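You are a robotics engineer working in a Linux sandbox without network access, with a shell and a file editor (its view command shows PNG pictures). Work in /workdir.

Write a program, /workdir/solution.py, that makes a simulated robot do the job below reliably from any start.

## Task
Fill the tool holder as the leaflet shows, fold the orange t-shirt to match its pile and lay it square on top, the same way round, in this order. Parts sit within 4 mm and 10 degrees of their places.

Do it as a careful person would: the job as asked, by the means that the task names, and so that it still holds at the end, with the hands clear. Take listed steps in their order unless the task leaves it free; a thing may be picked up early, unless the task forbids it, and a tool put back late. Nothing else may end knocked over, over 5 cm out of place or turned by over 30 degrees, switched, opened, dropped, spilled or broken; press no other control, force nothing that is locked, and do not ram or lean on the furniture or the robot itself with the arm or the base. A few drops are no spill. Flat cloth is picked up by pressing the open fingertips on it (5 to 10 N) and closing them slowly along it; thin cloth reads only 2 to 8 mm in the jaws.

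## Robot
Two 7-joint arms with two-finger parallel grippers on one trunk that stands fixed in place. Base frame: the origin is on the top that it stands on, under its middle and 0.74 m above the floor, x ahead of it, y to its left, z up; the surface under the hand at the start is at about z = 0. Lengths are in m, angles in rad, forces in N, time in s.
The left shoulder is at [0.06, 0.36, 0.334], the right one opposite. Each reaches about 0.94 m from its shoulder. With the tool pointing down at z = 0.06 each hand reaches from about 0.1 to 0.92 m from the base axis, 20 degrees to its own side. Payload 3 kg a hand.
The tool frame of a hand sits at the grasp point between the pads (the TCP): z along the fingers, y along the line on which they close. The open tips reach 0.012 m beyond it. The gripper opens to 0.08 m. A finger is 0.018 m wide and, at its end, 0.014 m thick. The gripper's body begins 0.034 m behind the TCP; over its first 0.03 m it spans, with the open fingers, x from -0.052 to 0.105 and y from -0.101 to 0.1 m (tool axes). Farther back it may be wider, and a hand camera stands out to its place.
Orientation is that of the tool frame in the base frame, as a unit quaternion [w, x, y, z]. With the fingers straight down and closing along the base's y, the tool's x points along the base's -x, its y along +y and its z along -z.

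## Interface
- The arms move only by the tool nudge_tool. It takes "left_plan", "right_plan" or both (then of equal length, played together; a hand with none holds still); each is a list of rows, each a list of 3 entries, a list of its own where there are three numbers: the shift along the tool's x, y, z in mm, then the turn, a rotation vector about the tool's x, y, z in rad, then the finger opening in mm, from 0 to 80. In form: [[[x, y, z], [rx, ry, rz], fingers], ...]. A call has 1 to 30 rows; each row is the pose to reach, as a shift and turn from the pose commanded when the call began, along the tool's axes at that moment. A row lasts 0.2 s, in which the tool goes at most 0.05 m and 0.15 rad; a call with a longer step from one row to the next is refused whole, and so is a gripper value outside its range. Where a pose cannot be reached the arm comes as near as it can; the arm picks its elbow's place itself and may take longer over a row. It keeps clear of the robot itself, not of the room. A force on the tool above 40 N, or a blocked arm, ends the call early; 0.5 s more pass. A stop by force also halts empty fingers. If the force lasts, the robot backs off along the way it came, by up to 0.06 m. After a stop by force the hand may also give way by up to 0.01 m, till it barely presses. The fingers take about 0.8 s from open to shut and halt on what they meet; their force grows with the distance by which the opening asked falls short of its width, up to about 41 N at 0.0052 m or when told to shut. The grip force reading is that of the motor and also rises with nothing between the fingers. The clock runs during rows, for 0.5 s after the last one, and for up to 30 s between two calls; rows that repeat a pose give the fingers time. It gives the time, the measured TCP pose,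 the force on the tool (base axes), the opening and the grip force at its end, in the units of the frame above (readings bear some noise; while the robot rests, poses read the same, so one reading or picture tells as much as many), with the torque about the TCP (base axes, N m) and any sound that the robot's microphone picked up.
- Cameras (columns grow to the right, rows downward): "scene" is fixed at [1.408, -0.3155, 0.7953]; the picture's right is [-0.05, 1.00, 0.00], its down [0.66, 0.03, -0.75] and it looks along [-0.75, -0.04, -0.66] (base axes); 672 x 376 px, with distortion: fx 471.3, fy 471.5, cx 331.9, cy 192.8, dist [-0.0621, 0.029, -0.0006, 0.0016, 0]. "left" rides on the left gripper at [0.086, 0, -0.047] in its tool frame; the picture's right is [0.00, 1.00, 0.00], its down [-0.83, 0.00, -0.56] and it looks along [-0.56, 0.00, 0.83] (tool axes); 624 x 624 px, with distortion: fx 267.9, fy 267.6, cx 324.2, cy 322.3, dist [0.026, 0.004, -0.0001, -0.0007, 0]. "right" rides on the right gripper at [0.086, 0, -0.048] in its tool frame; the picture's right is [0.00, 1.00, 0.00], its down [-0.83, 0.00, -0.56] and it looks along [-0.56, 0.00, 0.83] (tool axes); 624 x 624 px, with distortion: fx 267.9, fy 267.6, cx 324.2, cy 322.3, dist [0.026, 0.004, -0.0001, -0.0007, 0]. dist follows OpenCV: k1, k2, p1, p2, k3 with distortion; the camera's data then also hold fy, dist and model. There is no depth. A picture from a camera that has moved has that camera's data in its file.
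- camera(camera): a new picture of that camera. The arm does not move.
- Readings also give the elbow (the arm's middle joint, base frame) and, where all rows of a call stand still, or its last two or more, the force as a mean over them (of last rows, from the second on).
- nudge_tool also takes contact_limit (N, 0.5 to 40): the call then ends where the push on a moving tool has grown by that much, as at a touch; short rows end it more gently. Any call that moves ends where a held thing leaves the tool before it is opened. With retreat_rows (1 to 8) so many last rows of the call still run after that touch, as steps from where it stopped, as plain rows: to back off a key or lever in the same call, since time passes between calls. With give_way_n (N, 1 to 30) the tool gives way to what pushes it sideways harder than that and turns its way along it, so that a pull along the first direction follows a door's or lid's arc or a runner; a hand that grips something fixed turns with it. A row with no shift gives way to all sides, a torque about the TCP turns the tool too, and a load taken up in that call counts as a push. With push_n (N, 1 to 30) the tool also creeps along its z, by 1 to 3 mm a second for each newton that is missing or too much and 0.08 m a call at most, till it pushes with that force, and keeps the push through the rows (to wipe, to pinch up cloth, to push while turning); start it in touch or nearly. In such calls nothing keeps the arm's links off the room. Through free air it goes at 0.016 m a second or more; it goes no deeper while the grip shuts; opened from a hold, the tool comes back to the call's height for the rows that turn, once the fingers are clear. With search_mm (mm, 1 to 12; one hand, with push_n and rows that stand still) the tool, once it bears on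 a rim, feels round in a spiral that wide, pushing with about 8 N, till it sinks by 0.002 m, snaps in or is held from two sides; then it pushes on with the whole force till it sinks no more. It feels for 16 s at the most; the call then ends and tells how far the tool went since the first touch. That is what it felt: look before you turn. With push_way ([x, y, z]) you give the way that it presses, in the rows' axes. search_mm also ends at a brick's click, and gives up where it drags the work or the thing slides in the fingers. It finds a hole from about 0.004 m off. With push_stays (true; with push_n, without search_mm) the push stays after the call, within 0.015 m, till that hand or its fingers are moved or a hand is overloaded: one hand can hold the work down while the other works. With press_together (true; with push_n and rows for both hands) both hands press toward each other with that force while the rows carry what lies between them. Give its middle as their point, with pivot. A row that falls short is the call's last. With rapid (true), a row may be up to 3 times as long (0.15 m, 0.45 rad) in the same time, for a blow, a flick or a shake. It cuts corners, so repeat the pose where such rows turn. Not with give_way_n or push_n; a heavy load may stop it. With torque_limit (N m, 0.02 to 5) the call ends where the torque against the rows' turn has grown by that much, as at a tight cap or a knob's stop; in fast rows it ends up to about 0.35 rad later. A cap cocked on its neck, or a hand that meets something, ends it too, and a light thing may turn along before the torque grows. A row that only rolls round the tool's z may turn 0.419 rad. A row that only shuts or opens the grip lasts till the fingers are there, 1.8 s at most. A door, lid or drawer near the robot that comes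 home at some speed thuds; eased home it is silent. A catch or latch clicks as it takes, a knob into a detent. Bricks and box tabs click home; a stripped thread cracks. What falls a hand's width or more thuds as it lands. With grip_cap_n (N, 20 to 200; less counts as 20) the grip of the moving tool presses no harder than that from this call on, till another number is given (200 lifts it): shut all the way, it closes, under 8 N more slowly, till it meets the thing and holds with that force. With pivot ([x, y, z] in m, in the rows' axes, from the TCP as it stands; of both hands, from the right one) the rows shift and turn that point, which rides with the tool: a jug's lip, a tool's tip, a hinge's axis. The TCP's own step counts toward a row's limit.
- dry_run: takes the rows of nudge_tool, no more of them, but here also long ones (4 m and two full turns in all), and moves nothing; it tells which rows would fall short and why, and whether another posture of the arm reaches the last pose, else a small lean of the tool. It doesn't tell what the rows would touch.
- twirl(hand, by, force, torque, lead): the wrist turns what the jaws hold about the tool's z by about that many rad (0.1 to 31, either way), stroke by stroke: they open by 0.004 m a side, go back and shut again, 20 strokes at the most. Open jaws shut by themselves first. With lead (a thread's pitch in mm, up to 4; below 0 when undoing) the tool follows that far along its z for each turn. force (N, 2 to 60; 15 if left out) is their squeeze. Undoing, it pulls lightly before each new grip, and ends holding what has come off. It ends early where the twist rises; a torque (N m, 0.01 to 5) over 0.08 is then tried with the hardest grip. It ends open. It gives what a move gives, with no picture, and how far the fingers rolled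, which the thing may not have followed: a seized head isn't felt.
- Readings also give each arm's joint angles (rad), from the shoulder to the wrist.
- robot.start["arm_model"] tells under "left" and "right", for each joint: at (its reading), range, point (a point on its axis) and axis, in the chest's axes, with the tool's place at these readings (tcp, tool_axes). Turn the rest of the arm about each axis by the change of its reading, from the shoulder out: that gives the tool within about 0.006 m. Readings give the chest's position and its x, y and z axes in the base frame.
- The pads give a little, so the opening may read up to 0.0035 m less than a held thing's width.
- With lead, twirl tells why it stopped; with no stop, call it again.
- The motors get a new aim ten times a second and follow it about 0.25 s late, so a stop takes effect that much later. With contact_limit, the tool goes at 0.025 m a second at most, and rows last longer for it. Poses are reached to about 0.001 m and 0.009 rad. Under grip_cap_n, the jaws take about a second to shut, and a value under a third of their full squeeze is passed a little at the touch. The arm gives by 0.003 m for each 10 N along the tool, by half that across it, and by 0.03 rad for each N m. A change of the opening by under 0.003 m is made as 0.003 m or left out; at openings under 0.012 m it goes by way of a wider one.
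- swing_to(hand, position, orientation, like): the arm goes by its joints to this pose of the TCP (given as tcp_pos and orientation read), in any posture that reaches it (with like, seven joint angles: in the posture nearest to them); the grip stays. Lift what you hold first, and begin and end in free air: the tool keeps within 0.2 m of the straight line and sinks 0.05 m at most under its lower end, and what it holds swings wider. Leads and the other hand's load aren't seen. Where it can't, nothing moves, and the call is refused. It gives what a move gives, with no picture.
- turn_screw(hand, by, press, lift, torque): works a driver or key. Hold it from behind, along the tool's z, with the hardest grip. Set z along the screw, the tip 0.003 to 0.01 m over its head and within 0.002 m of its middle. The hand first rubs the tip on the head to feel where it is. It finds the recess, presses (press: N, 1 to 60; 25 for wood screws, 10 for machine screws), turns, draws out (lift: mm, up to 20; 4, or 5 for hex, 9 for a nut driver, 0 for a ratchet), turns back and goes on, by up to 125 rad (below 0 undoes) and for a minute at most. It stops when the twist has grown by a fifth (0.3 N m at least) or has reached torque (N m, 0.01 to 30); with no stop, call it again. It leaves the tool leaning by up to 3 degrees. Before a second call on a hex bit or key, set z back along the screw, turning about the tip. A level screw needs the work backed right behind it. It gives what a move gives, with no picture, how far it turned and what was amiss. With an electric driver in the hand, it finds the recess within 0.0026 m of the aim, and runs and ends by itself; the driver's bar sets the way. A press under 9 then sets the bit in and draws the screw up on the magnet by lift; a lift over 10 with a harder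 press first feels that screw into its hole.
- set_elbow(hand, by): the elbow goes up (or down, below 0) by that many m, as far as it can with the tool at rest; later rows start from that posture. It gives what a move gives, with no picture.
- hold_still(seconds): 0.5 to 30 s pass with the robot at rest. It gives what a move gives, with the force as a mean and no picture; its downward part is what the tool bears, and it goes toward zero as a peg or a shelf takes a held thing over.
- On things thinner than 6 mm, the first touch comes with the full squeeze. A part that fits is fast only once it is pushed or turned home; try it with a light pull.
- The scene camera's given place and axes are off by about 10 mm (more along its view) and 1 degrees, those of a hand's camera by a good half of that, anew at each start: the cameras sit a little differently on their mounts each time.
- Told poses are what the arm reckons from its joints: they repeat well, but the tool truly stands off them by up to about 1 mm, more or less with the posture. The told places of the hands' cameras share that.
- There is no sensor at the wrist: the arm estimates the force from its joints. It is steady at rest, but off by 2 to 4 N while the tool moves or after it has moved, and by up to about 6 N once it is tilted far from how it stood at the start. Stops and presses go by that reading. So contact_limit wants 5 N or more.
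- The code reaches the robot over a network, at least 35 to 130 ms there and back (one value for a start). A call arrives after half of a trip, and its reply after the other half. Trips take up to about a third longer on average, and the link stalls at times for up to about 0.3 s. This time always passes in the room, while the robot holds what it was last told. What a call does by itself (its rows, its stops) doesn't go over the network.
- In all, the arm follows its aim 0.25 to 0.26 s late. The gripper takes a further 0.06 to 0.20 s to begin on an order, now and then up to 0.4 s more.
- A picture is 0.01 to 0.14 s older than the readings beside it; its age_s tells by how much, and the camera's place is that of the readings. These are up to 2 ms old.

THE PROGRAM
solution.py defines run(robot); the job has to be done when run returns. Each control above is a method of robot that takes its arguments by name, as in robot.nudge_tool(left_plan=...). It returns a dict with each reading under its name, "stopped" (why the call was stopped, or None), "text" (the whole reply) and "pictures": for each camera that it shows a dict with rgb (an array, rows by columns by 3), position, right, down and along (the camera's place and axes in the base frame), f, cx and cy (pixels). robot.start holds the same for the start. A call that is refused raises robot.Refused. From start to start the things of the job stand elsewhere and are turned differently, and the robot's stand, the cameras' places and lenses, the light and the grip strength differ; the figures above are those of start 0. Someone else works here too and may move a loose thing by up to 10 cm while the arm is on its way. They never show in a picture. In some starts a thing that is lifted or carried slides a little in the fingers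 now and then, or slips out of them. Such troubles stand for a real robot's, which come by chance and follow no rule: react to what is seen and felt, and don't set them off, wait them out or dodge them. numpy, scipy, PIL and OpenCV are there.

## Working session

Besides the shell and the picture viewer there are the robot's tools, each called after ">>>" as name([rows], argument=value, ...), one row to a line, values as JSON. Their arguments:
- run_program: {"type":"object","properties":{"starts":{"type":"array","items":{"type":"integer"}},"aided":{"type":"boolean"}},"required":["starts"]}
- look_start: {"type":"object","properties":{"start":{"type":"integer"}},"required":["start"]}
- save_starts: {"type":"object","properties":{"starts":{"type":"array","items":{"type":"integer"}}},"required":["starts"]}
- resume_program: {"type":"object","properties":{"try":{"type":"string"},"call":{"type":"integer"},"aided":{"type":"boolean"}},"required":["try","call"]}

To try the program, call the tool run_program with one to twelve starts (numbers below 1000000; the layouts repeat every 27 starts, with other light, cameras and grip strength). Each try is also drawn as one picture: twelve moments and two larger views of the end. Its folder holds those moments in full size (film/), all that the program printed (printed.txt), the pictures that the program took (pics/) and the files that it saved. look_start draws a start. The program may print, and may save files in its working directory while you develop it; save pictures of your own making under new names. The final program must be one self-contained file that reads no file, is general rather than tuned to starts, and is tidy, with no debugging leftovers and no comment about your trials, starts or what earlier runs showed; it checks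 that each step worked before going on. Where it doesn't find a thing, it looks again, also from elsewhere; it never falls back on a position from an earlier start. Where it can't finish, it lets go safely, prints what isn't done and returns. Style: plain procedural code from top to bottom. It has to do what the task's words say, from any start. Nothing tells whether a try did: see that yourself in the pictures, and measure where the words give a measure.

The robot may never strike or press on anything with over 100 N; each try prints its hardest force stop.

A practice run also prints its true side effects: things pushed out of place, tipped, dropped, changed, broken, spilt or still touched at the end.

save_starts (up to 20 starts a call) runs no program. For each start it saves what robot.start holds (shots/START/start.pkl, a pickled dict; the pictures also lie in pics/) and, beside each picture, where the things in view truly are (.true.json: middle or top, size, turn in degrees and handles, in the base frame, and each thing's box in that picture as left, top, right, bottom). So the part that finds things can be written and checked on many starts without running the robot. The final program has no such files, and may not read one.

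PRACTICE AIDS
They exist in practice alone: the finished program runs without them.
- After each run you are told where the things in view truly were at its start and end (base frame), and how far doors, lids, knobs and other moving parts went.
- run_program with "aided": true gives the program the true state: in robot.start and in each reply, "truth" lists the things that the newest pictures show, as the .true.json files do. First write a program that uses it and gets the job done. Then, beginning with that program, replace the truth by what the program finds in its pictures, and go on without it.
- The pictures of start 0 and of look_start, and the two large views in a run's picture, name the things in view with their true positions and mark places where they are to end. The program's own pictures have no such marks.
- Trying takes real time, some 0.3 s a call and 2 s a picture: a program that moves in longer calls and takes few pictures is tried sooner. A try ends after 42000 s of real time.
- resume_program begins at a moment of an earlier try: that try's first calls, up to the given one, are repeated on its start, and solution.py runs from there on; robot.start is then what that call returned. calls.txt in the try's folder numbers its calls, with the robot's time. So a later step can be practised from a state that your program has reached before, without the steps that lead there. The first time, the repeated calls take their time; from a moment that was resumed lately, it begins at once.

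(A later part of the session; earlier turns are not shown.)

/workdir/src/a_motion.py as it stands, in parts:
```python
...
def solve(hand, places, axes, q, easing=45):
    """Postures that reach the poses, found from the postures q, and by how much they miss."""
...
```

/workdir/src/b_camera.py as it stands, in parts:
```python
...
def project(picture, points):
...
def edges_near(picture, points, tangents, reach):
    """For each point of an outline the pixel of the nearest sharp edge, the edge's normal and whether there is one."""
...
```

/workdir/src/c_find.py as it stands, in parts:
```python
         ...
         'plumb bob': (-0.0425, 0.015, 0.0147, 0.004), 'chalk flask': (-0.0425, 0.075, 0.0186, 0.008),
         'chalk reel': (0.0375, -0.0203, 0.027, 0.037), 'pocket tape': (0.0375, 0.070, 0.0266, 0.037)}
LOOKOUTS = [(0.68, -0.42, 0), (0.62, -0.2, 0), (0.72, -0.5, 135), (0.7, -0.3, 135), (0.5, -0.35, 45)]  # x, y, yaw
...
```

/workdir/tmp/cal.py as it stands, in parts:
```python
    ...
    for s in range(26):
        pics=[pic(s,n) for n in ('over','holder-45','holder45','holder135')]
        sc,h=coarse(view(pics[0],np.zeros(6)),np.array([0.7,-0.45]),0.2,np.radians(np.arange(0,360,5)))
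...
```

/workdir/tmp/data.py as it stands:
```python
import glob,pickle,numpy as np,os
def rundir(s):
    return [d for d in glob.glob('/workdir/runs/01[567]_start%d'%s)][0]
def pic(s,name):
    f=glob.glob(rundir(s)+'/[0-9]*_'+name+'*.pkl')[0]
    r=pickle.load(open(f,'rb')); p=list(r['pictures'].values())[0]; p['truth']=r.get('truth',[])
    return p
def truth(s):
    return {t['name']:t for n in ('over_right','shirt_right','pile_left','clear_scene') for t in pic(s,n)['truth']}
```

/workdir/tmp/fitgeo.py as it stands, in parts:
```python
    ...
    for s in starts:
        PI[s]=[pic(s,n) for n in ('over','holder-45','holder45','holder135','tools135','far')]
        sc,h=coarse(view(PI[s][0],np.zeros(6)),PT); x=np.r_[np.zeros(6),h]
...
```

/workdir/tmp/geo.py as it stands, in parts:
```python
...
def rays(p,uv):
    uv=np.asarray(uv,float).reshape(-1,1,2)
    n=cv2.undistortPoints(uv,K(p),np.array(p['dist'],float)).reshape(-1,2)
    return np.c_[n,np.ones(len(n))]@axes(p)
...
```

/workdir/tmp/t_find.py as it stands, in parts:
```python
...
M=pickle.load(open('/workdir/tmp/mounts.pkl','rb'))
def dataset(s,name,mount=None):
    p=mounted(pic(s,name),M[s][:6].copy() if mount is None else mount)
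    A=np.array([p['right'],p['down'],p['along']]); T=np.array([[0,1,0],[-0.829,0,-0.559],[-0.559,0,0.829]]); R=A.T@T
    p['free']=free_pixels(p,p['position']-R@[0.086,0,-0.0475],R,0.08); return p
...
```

View /workdir/tmp/o.png

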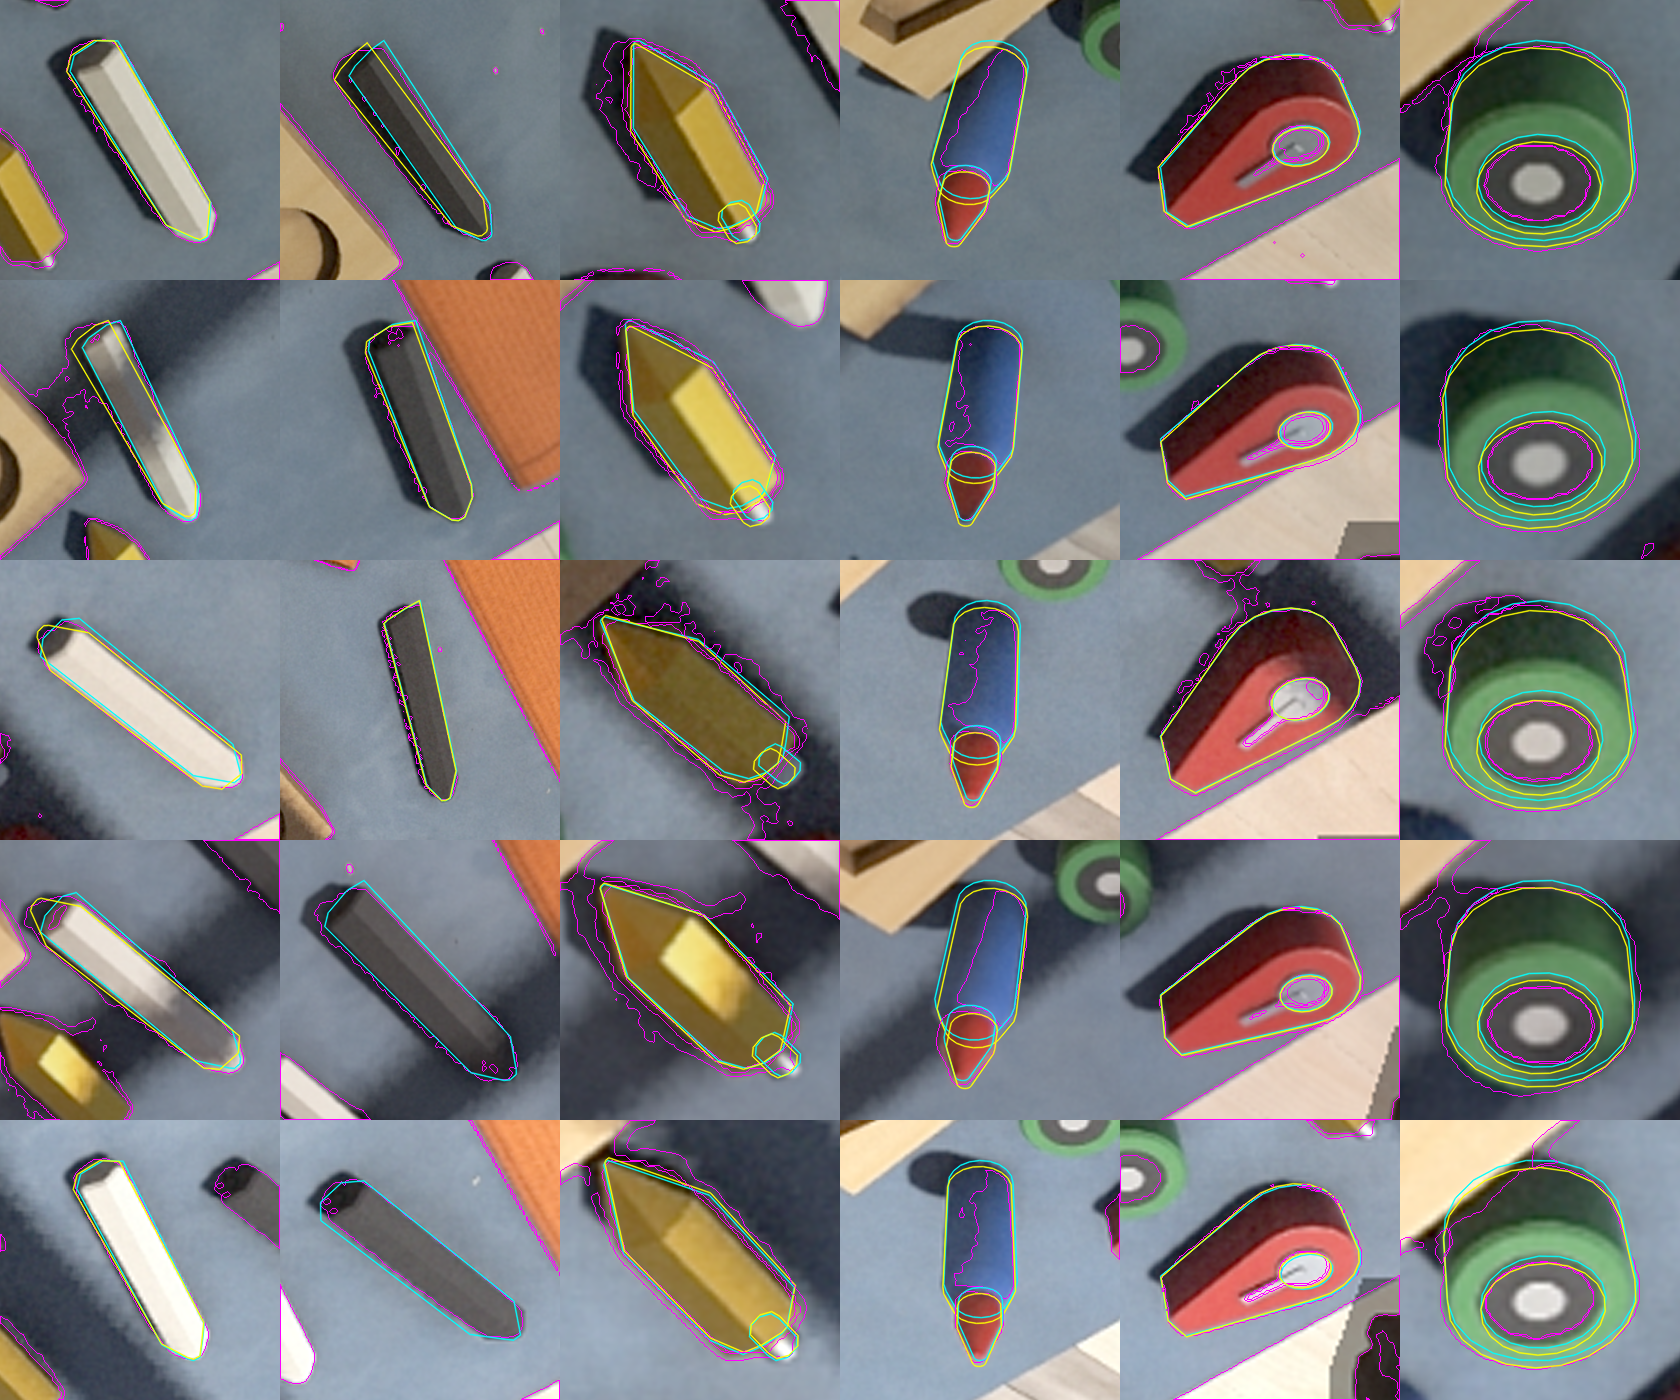

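```bash
cd /workdir; cat > tmp/t_tri.py <<'E'
import sys; sys.path.insert(0,'/workdir/tmp')
from t_find import *
np.set_printoptions(precision=1,suppress=True,linewidth=200)
def disc(p,c):
    x=np.r_[c[:2],0.03]; w=np.linspace(0,2*np.pi,25)[:-1]; U=np.c_[np.cos(w),np.sin(w),0*w]; Tn=np.c_[-np.sin(w),np.cos(w),0*w]
    y=np.r_[x[:2],0.0068]
    for reach in (5,3,2):
        e=edges_near(p,np.r_[y[:2],0.03]+U*y[2],Tn,reach)
        if e[2].sum()<20: return None
        y=least_squares(lambda y:((project(p,np.r_[y[:2],0.03]+U*y[2])-e[0])*e[1]).sum(1)[e[2]],y,loss='cauchy',f_scale=.5,x_scale=.01).x
    return np.r_[y[:2],0.03]
out=[]
for s in range(26):
    T=truth(s); c=np.array(T['pocket tape']['centre']); rays=[]; line=[]
    for n in ('over','holder-45','holder135','tools135','tools45','far'):
        p=dataset(s,n); q=disc(p,c)
        if q is None or np.linalg.norm(q[:2]-c[:2])>0.007: line+=[np.nan]*2; continue
        d=q-p['place']; rays.append((q,d/np.linalg.norm(d))); line+=list((q-c)[:2]*1000)
    A=sum(np.eye(3)-np.outer(d,d) for q,d in rays); b=sum((np.eye(3)-np.outer(d,d))@q for q,d in rays); X=np.linalg.solve(A,b)
    out.append(np.r_[line,(X-c*[1,1,0])*1000]); print(s,out[-1])
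print(np.nanmedian(out,0)); print(np.nanstd(out,0))
print(np.mean([M[s][:6] for s in M],0)*1000, np.std([M[s][:6] for s in M],0)*1000)
E
python3 tmp/t_tri.py
```

```text
0 [-0.3  0.6  0.   1.  -0.4  1.  -0.2  0.5 -0.2  0.5 -1.1  0.5 -0.6  0.6 30.4]
1 [-1.  -1.7 -0.8 -1.  -1.7 -1.9 -0.7 -1.8 -0.4 -1.8 -1.  -2.1 -1.  -1.7 30.2]
2 [ 0.2  0.5  0.   0.7  0.4  1.6 -0.   0.5  0.2  0.4  0.1  0.3 -0.1  0.5 30.6]
3 [ 0.4 -0.7  0.1 -0.4  0.4 -0.4 -0.3  0.1  0.7 -0.4  0.9 -0.9  0.2 -0.5 30.3]
4 [ 0.2  0.5  0.4  0.7  0.1  1.   0.1  0.4  0.4  0.3 -0.2  0.1 -0.2  0.4 30.5]
5 [ 3.1 -1.   3.1 -0.7  2.1 -1.5  1.1  0.1  1.7 -0.5  2.5  0.3  2.  -0.6 30.4]
6 [ 0.6  0.3  0.8  0.9  nan  nan  1.2 -0.2  1.4 -0.   0.6 -0.6  0.9  0.1 30.1]
7 [ 1.3  1.3  0.9  1.3  1.3  2.   0.1  1.7  0.7  1.6  0.8  2.3  0.6  1.6 30.5]
8 [ 1.2 -0.8  1.8 -0.5  0.5 -1.1  0.5 -0.5  1.  -0.5  1.  -1.   0.7 -0.8 30.5]
9 [ 0.2  0.6 -0.   0.7  0.5  1.4 -0.3  0.6  0.5  0.9 -0.3  0.7 -0.1  0.7 30.5]
10 [ 1.2 -0.7  1.1 -0.3  0.1 -0.5 -0.1  0.2 -0.2 -0.7 -0.   0.3  0.  -0.3 30.4]
11 [ 1.4  0.1  1.6  0.6  1.   0.6  0.2  0.5  0.6  0.4  1.4  1.   0.8  0.4 30.6]
12 [ 1.  -0.4  1.5  0.2  0.5  0.2  0.2 -0.1  0.4 -0.4  0.2 -0.1  0.1 -0.2 30.7]
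13 [ 0.8  0.9  0.7  1.2  0.8  1.9  0.7  1.3  1.3  0.9  0.7  0.5  0.6  1.  30.5]
14 [ 0.2 -0.8  0.1 -0.5  0.1 -0.7  0.2 -0.3  0.5 -0.9  0.1 -0.8  0.2 -0.7 30. ]
15 [-0.  -0.3  nan  nan  0.2  0.7 -0.7  0.7 -0.9  0.2 -1.3  0.5 -0.7  0.2 30.3]
16 [-0.3  3.2  nan  nan -0.4  3.8  nan  nan -0.1  2.9 -0.5  2.8 -0.8  2.9 30.7]
17 [-0.1  0.5 -0.2  0.8  0.1  1.3  0.1  0.5  0.3 -0.  -0.6  0.4 -0.3  0.5 30.4]
18 [ 0.5 -0.9  0.4 -0.6  0.1 -0.7 -0.  -0.8 -0.2 -0.8 -0.6 -0.3 -0.1 -0.7 30.2]
19 [ 1.  -0.6  0.8 -0.4  0.9  0.   0.3 -0.7  0.6 -0.7  0.2 -0.2  0.3 -0.5 30.6]
20 [ 1.4 -0.   1.8  0.1  1.3  0.1  1.5  0.2  2.1 -0.1  1.4 -0.3  1.4 -0.  30.3]
21 [ 0.   1.5  0.2  1.7  0.   1.9 -0.1  1.4 -0.4  1.3 -0.6  1.4 -0.3  1.5 30.3]
22 [-0.6 -1.   0.8  1.  -1.6 -1.7  0.2 -1.8  0.6 -0.3 -0.7 -1.9 -0.5 -1.  30.3]
23 [-1.1  1.  -1.3  0.7 -0.6  1.6 -1.3  1.5 -0.7  0.9 -1.5  0.6 -1.1  1.  30.3]
24 [ 1.1  1.4  0.8  1.6  0.6  1.5  0.3  1.   0.6  1.5  0.1  1.1  0.4  1.2 30.5]
25 [ 1.3 -0.8  1.  -0.5  1.  -0.6  0.7  0.4  0.9 -0.6  0.9 -0.5  1.  -0.4 30. ]
[ 0.5  0.   0.7  0.7  0.4  0.6  0.1  0.4  0.5 -0.   0.1  0.3  0.1  0.1 30.4]
[0.9 1.  0.9 0.8 0.8 1.4 0.6 0.9 0.7 1.  0.9 1.1 0.7 0.9 0.2]
[ 0.5  0.8 -0.7  1.3 -1.1 -0.5] [3.  3.2 7.5 5.2 5.8 7.1]
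```

```bash
cd /workdir; ls; ls src tmp runs | head -150; wc -l src/*.py
```

```text
pics
runs
shots
solution.py
src
start0
tmp
runs:
002_start1
004_start0
005_start2
006_start2
007_start2
008_start2
009_start2
010_start2
011_start2
012_start2
013_start2
014_start2
015_start0
015_start1
016_start10
016_start11
016_start12
016_start13
016_start2
016_start3
016_start4
016_start5
016_start6
016_start7
016_start8
016_start9
017_start14
017_start15
017_start16
017_start17
017_start18
017_start19
017_start20
017_start21
017_start22
017_start23
017_start24
017_start25
018_start2
019_start2
020_start2
021_start2
022_start2
023_start2
024_start2
025_start2
026_start2
027_start2
028_start2
029_start2
030_start2
031_start2

src:
a_motion.py
b_camera.py
c_find.py

tmp:
G.npy
a.py
arm.py
cal.py
data.py
fitgeo.py
geo.py
kin.py
kin2.py
last.sh
lib0.py
lib1.py
mounts.pkl
o.png
o2.png
raw.py
see.py
shapes.py
sheet.py
sheet0.png
sheet1.png
sheet2.png
show_fit.py
show_paint.py
t_find.py
t_tri.py
view.py
vis.py
  235 src/a_motion.py
   94 src/b_camera.py
  215 src/c_find.py
  544 total
```

```bash
cd /workdir; cat src/a_motion.py
```

```text
"""Fills the tool holder as the leaflet shows, then folds the t-shirt and lays it on its pile."""
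import time

import cv2
import numpy as np
from scipy.ndimage import gaussian_filter1d, map_coordinates
from scipy.optimize import least_squares, minimize
from scipy.spatial.transform import Rotation

UP = np.array([0.0, 0.0, 1.0])
HANDS = ('left', 'right')
NOW = {}     # the newest readings
GRIP = {}    # the opening last asked of each hand, in mm
KNOWN = {}   # what has been measured so far
PLACES = {}  # where each tool was last seen, as (foot, axes)


# ---------------------------------------------------------------- geometry

def turn(axis, degrees):
    return Rotation.from_rotvec(np.radians(degrees) * np.asarray(axis, float) / np.linalg.norm(axis)).as_matrix()


def heading(direction):
    return np.degrees(np.arctan2(direction[1], direction[0]))


def down(yaw, lean=0.0):
    """Tool axes with the fingers down and the camera looking toward yaw; lean swings the fingers that way."""
    return turn(UP, yaw) @ turn([0, 1, 0], -lean) @ np.diag([-1.0, 1.0, -1.0])


def angle_between(axes, other):
    return np.degrees(Rotation.from_matrix(axes.T @ other).magnitude())


def ramp(x, zero, one):
    return np.clip((x - zero) / (one - zero), 0, 1)


def grid(xs, ys):
    return np.dstack(np.meshgrid(xs, ys))


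def at_height(points, z):
    return np.concatenate([points[..., :2], np.full(points.shape[:-1] + (1,), z)], -1)


def ring(radius, z, corners=20):
    w = np.pi / 2 + np.arange(corners) * 2 * np.pi / corners
    return np.c_[radius * np.cos(w), radius * np.sin(w), np.full(corners, z)]


# ---------------------------------------------------------------- the arms' shape and joints

def hand_boxes(opening):
    """Fingers, palm, camera and flange as (low corner, high corner) in the tool frame."""
    y = opening / 2000
    finger = np.array([[[-0.009, y, -0.012], [0.009, y + 0.014, 0.012]],
                       [[-0.011, y + 0.004, -0.036], [0.011, y + 0.027, -0.012]]])
    body = [[[-0.021, -0.102, -0.16], [0.021, 0.102, -0.034]], [[0.07, -0.015, -0.087], [0.11, 0.015, -0.036]],
            [[0.02, -0.008, -0.1], [0.08, 0.008, -0.07]], [[-0.046, -0.046, -0.24], [0.046, 0.046, -0.108]]]
    return np.concatenate([finger, np.sort(finger * [1, -1, 1], 1), body])


def box_corners(box):
    return np.array(np.meshgrid(*box.T)).reshape(3, -1).T


def hand_room(places, axes, opening, cloud):
    """For each pose, the gap between the hand and a cloud of points."""
    cloud = cloud[np.linalg.norm(cloud - places.mean(0), axis=1) < 0.3 + np.ptp(places, axis=0).max()]
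    local = np.einsum('nmi,nij->nmj', cloud - places[:, None], axes).astype(np.float32)
    gaps = [np.linalg.norm(local - np.clip(local, low, high), axis=2).min(1, initial=1)
            for low, high in hand_boxes(opening).astype(np.float32)]
    return np.min(gaps, 0)


def lowest_point(axes, opening):
    """How far the hand reaches below its grasp point."""
    return -min((box_corners(box) @ axes[2]).min() for box in hand_boxes(opening))


def chain(hand, q):
    """Tool places, tool axes, joint points and joint axes for a stack of postures."""
    model = KNOWN['arms'][hand]
    axes, shift = np.tile(np.eye(3), (len(q), 1, 1)), np.tile(NOW['chest position'], (len(q), 1))
    points, hinges = [], []
    for point, hinge, change in zip(np.array(model['point']), np.array(model['axis']), (q - model['at']).T):
        points.append(axes @ point + shift)
        hinges.append(axes @ hinge)
        axes = axes @ Rotation.from_rotvec(change[:, None] * hinge / np.linalg.norm(hinge)).as_matrix()
        shift = points[-1] - axes @ point
    return axes @ model['tcp'] + shift, axes @ np.transpose(model['tool_axes']), np.stack(points, 1), np.stack(hinges, 1)


def arm_room(hand, q, cloud):
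    """For each posture, the gap between the elbow, forearm or wrist and a cloud of points or the bench."""
    points, hinges = chain(hand, q)[2:]
    elbow, wrist, side = points[:, 3], points[:, 5], hinges[:, 5] * 0.06
    balls = np.stack([elbow, (2 * elbow + wrist) / 3, (elbow + 2 * wrist) / 3, wrist + side, wrist - side, points[:, 6]], 1)
    squares = (balls ** 2).sum(2)[..., None] - 2 * balls @ cloud.T + (cloud ** 2).sum(1)
    return np.minimum(np.sqrt(abs(squares.min((1, 2)))), balls[..., 2].min(1)) - 0.065


def joint_range(hand):
    low, high = np.array(KNOWN['arms'][hand]['range']).T
    low[3] = 0.45  # a straighter elbow gains no reach
    return low, high


def strain(hand, q):
    low, high = joint_range(hand)
    near_stops = np.maximum(0.4 - np.minimum(q - low, high - q), 0)
    return 10 * (near_stops ** 2).sum(-1) + 0.15 * q[..., 2] ** 2 + 0.02 * q[..., 4] ** 2


def solve(hand, places, axes, q, easing=45):
    """Postures that reach the poses, found from the postures q, and by how much they miss."""
    low, high = joint_range(hand)
    for k in range(easing + 15):
        tips, tool, points, hinges = chain(hand, q)
        miss = np.c_[places - tips, 0.3 * Rotation.from_matrix(axes @ tool.transpose(0, 2, 1)).as_rotvec()]
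        rates = np.concatenate([np.cross(hinges, tips[:, None] - points), 0.3 * hinges], 2)
        free = np.clip(np.minimum(q - low, high - q) / 0.15, 0.02, 1)
        ease = 4 * free * (k < easing) * np.stack([strain(hand, q - d) - strain(hand, q + d) for d in np.eye(7) / 100], 1)
        weighted = rates * free[..., None]
        rest = miss[..., None] - rates.transpose(0, 2, 1) @ ease[..., None]
        step = ease + (weighted @ np.linalg.solve(rates.transpose(0, 2, 1) @ weighted + 2e-4 * np.eye(6), rest))[..., 0]
        q = np.clip(q + step / np.maximum(1, abs(step).max(1, keepdims=True) / 0.3), low + 0.02, high - 0.02)
    return q, np.linalg.norm(miss, axis=1)


def postures(hand, places, axes, cloud):
    """The easiest posture for each pose and its cost; a cost over 2 means that the pose is out of reach."""
    model = KNOWN['arms'][hand]
    wrists = places - 0.21 * axes[:, :, 2] - model['point'][0]
    bearings = model['axis'][0][2] * np.arctan2(wrists[:, 1], wrists[:, 0])
    seeds = np.array([[-0.7 * swivel, 0.6, swivel, 1.7, -0.6 * swivel, 0.9, roll]
                      for swivel in (0, -0.8, 0.8) for roll in (-0.8, -2.9, 1.3)])
    q = (seeds + bearings[:, None, None] * np.eye(7)[0]).reshape(-1, 7)
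    q, miss = solve(hand, places.repeat(len(seeds), 0), axes.repeat(len(seeds), 0), q)
    cost = strain(hand, q) + 2000 * np.maximum(miss - 5e-4, 0) + 2.5 * ramp(arm_room(hand, q, cloud), 0.02, 0)
    cost = cost.reshape(len(places), -1)
    return q.reshape(len(places), -1, 7)[np.arange(len(places)), cost.argmin(1)], cost.min(1)


# ---------------------------------------------------------------- moving

def pose(hand):
    axes = Rotation.from_quat(np.roll(NOW[hand + '_orientation'], -1)).as_matrix()
    return np.array(NOW[hand + '_tcp_pos']), axes


def play(robot, paths, **options):
    """Runs paths of (place, axes, opening) rows, one for each hand. Tells whether they ran to their end."""
    for first in range(0, len(next(iter(paths.values()))), 30):
        plans = {}
        for hand, path in paths.items():
            origin, frame = pose(hand)
            plans[hand + '_plan'] = [[((place - origin) @ frame * 1000).tolist(),
                                      Rotation.from_matrix(frame.T @ axes).as_rotvec().tolist(), float(opening)]
                                     for place, axes, opening in path[first:first + 30]]
            GRIP[hand] = plans[hand + '_plan'][-1][2]
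        NOW.update(robot.nudge_tool(**plans, **options))
        misses = [np.linalg.norm(pose(hand)[0] - path[first:first + 30][-1][0]) for hand, path in paths.items()]
        if NOW['stopped'] or max(misses) > 0.015:
            return False
    return True


def rows_through(ways, step):
    """Even rows from where the hands are through their (place, axes, opening) way points."""
    paths = {hand: [(*pose(hand), GRIP[hand])] for hand in ways}
    for goals in zip(*ways.values()):
        legs = [(path[-1], goal) for path, goal in zip(paths.values(), goals)]
        count = 1 + int(max(max(np.linalg.norm(b[0] - a[0]) / step, angle_between(a[1], b[1]) / 7) for a, b in legs))
        for path, (a, b) in zip(paths.values(), legs):
            twist = Rotation.from_matrix(a[1].T @ b[1]).as_rotvec()
            path += [(a[0] + t * (b[0] - a[0]), a[1] @ Rotation.from_rotvec(t * twist).as_matrix(), b[2])
                     for t in np.arange(1, count + 1) / count]
    return {hand: path[1:] for hand, path in paths.items()}


def move(robot, hand, place, axes=None, opening=None, step=0.03, **options):
    goal = place, pose(hand)[1] if axes is None else axes, GRIP[hand] if opening is None else opening
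    return play(robot, rows_through({hand: [goal]}, step), **options)


def set_fingers(robot, hand, opening):
    return play(robot, {hand: [(*pose(hand), opening)]})


def rise(robot, hand, z):
    place = pose(hand)[0]
    return place[2] > z - 0.005 or move(robot, hand, at_height(place, z))


def swing(robot, hand, q):
    """Goes straight through the joints' angles to a posture, in shorter swings if a long one is refused."""
    start = np.array(NOW[hand + '_joint angles'])
    return swing_in_parts(robot, hand, start, q, 3)


def swing_in_parts(robot, hand, start, q, halvings):
    (place,), (axes,) = chain(hand, q[None])[:2]
    quaternion = np.roll(Rotation.from_matrix(axes).as_quat(), 1)
    if abs(q - start).max() < 2 or not halvings:
        try:
            NOW.update(robot.swing_to(hand=hand, position=place.tolist(), orientation=quaternion.tolist(), like=q.tolist()))
            return not NOW['stopped']
        except robot.Refused:
            if not halvings:
                return False
    middle = (start + q) / 2
    return swing_in_parts(robot, hand, start, middle, halvings - 1) and swing_in_parts(robot, hand, middle, q, halvings - 1)


def travel(robot, hand, place, axes, cloud, q=None, load=None):
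    """Goes to a pose in free air, as low as the things in the cloud allow; load holds points of what is carried."""
    if q is None:
        q = postures(hand, place[None], axes[None], cloud)[0][0]
    origin, frame = pose(hand)
    load = np.zeros((1, 3)) if load is None else load
    for z in np.arange(0.06, 0.4, 0.03):
        ends = np.array([at_height(p, max(p[2], z)) for p in (origin, place)])
        first, last = solve(hand, ends, np.array([frame, axes]), np.array([NOW[hand + '_joint angles'], q]), 5)[0]
        way = np.linspace(first, last, 25)
        places, turns = chain(hand, way)[:2]
        carried = (load @ turns.transpose(0, 2, 1) + places[:, None]).reshape(-1, 3)
        room = min(hand_room(places, turns, 80, cloud).min(), arm_room(hand, way, cloud).min(), carried[:, 2].min() - 0.01,
                   np.linalg.norm(carried[::7, None] - cloud, axis=2).min())
        if room > 0.018:
            break
    return rise(robot, hand, z) and swing(robot, hand, last) and move(robot, hand, place, axes)
```

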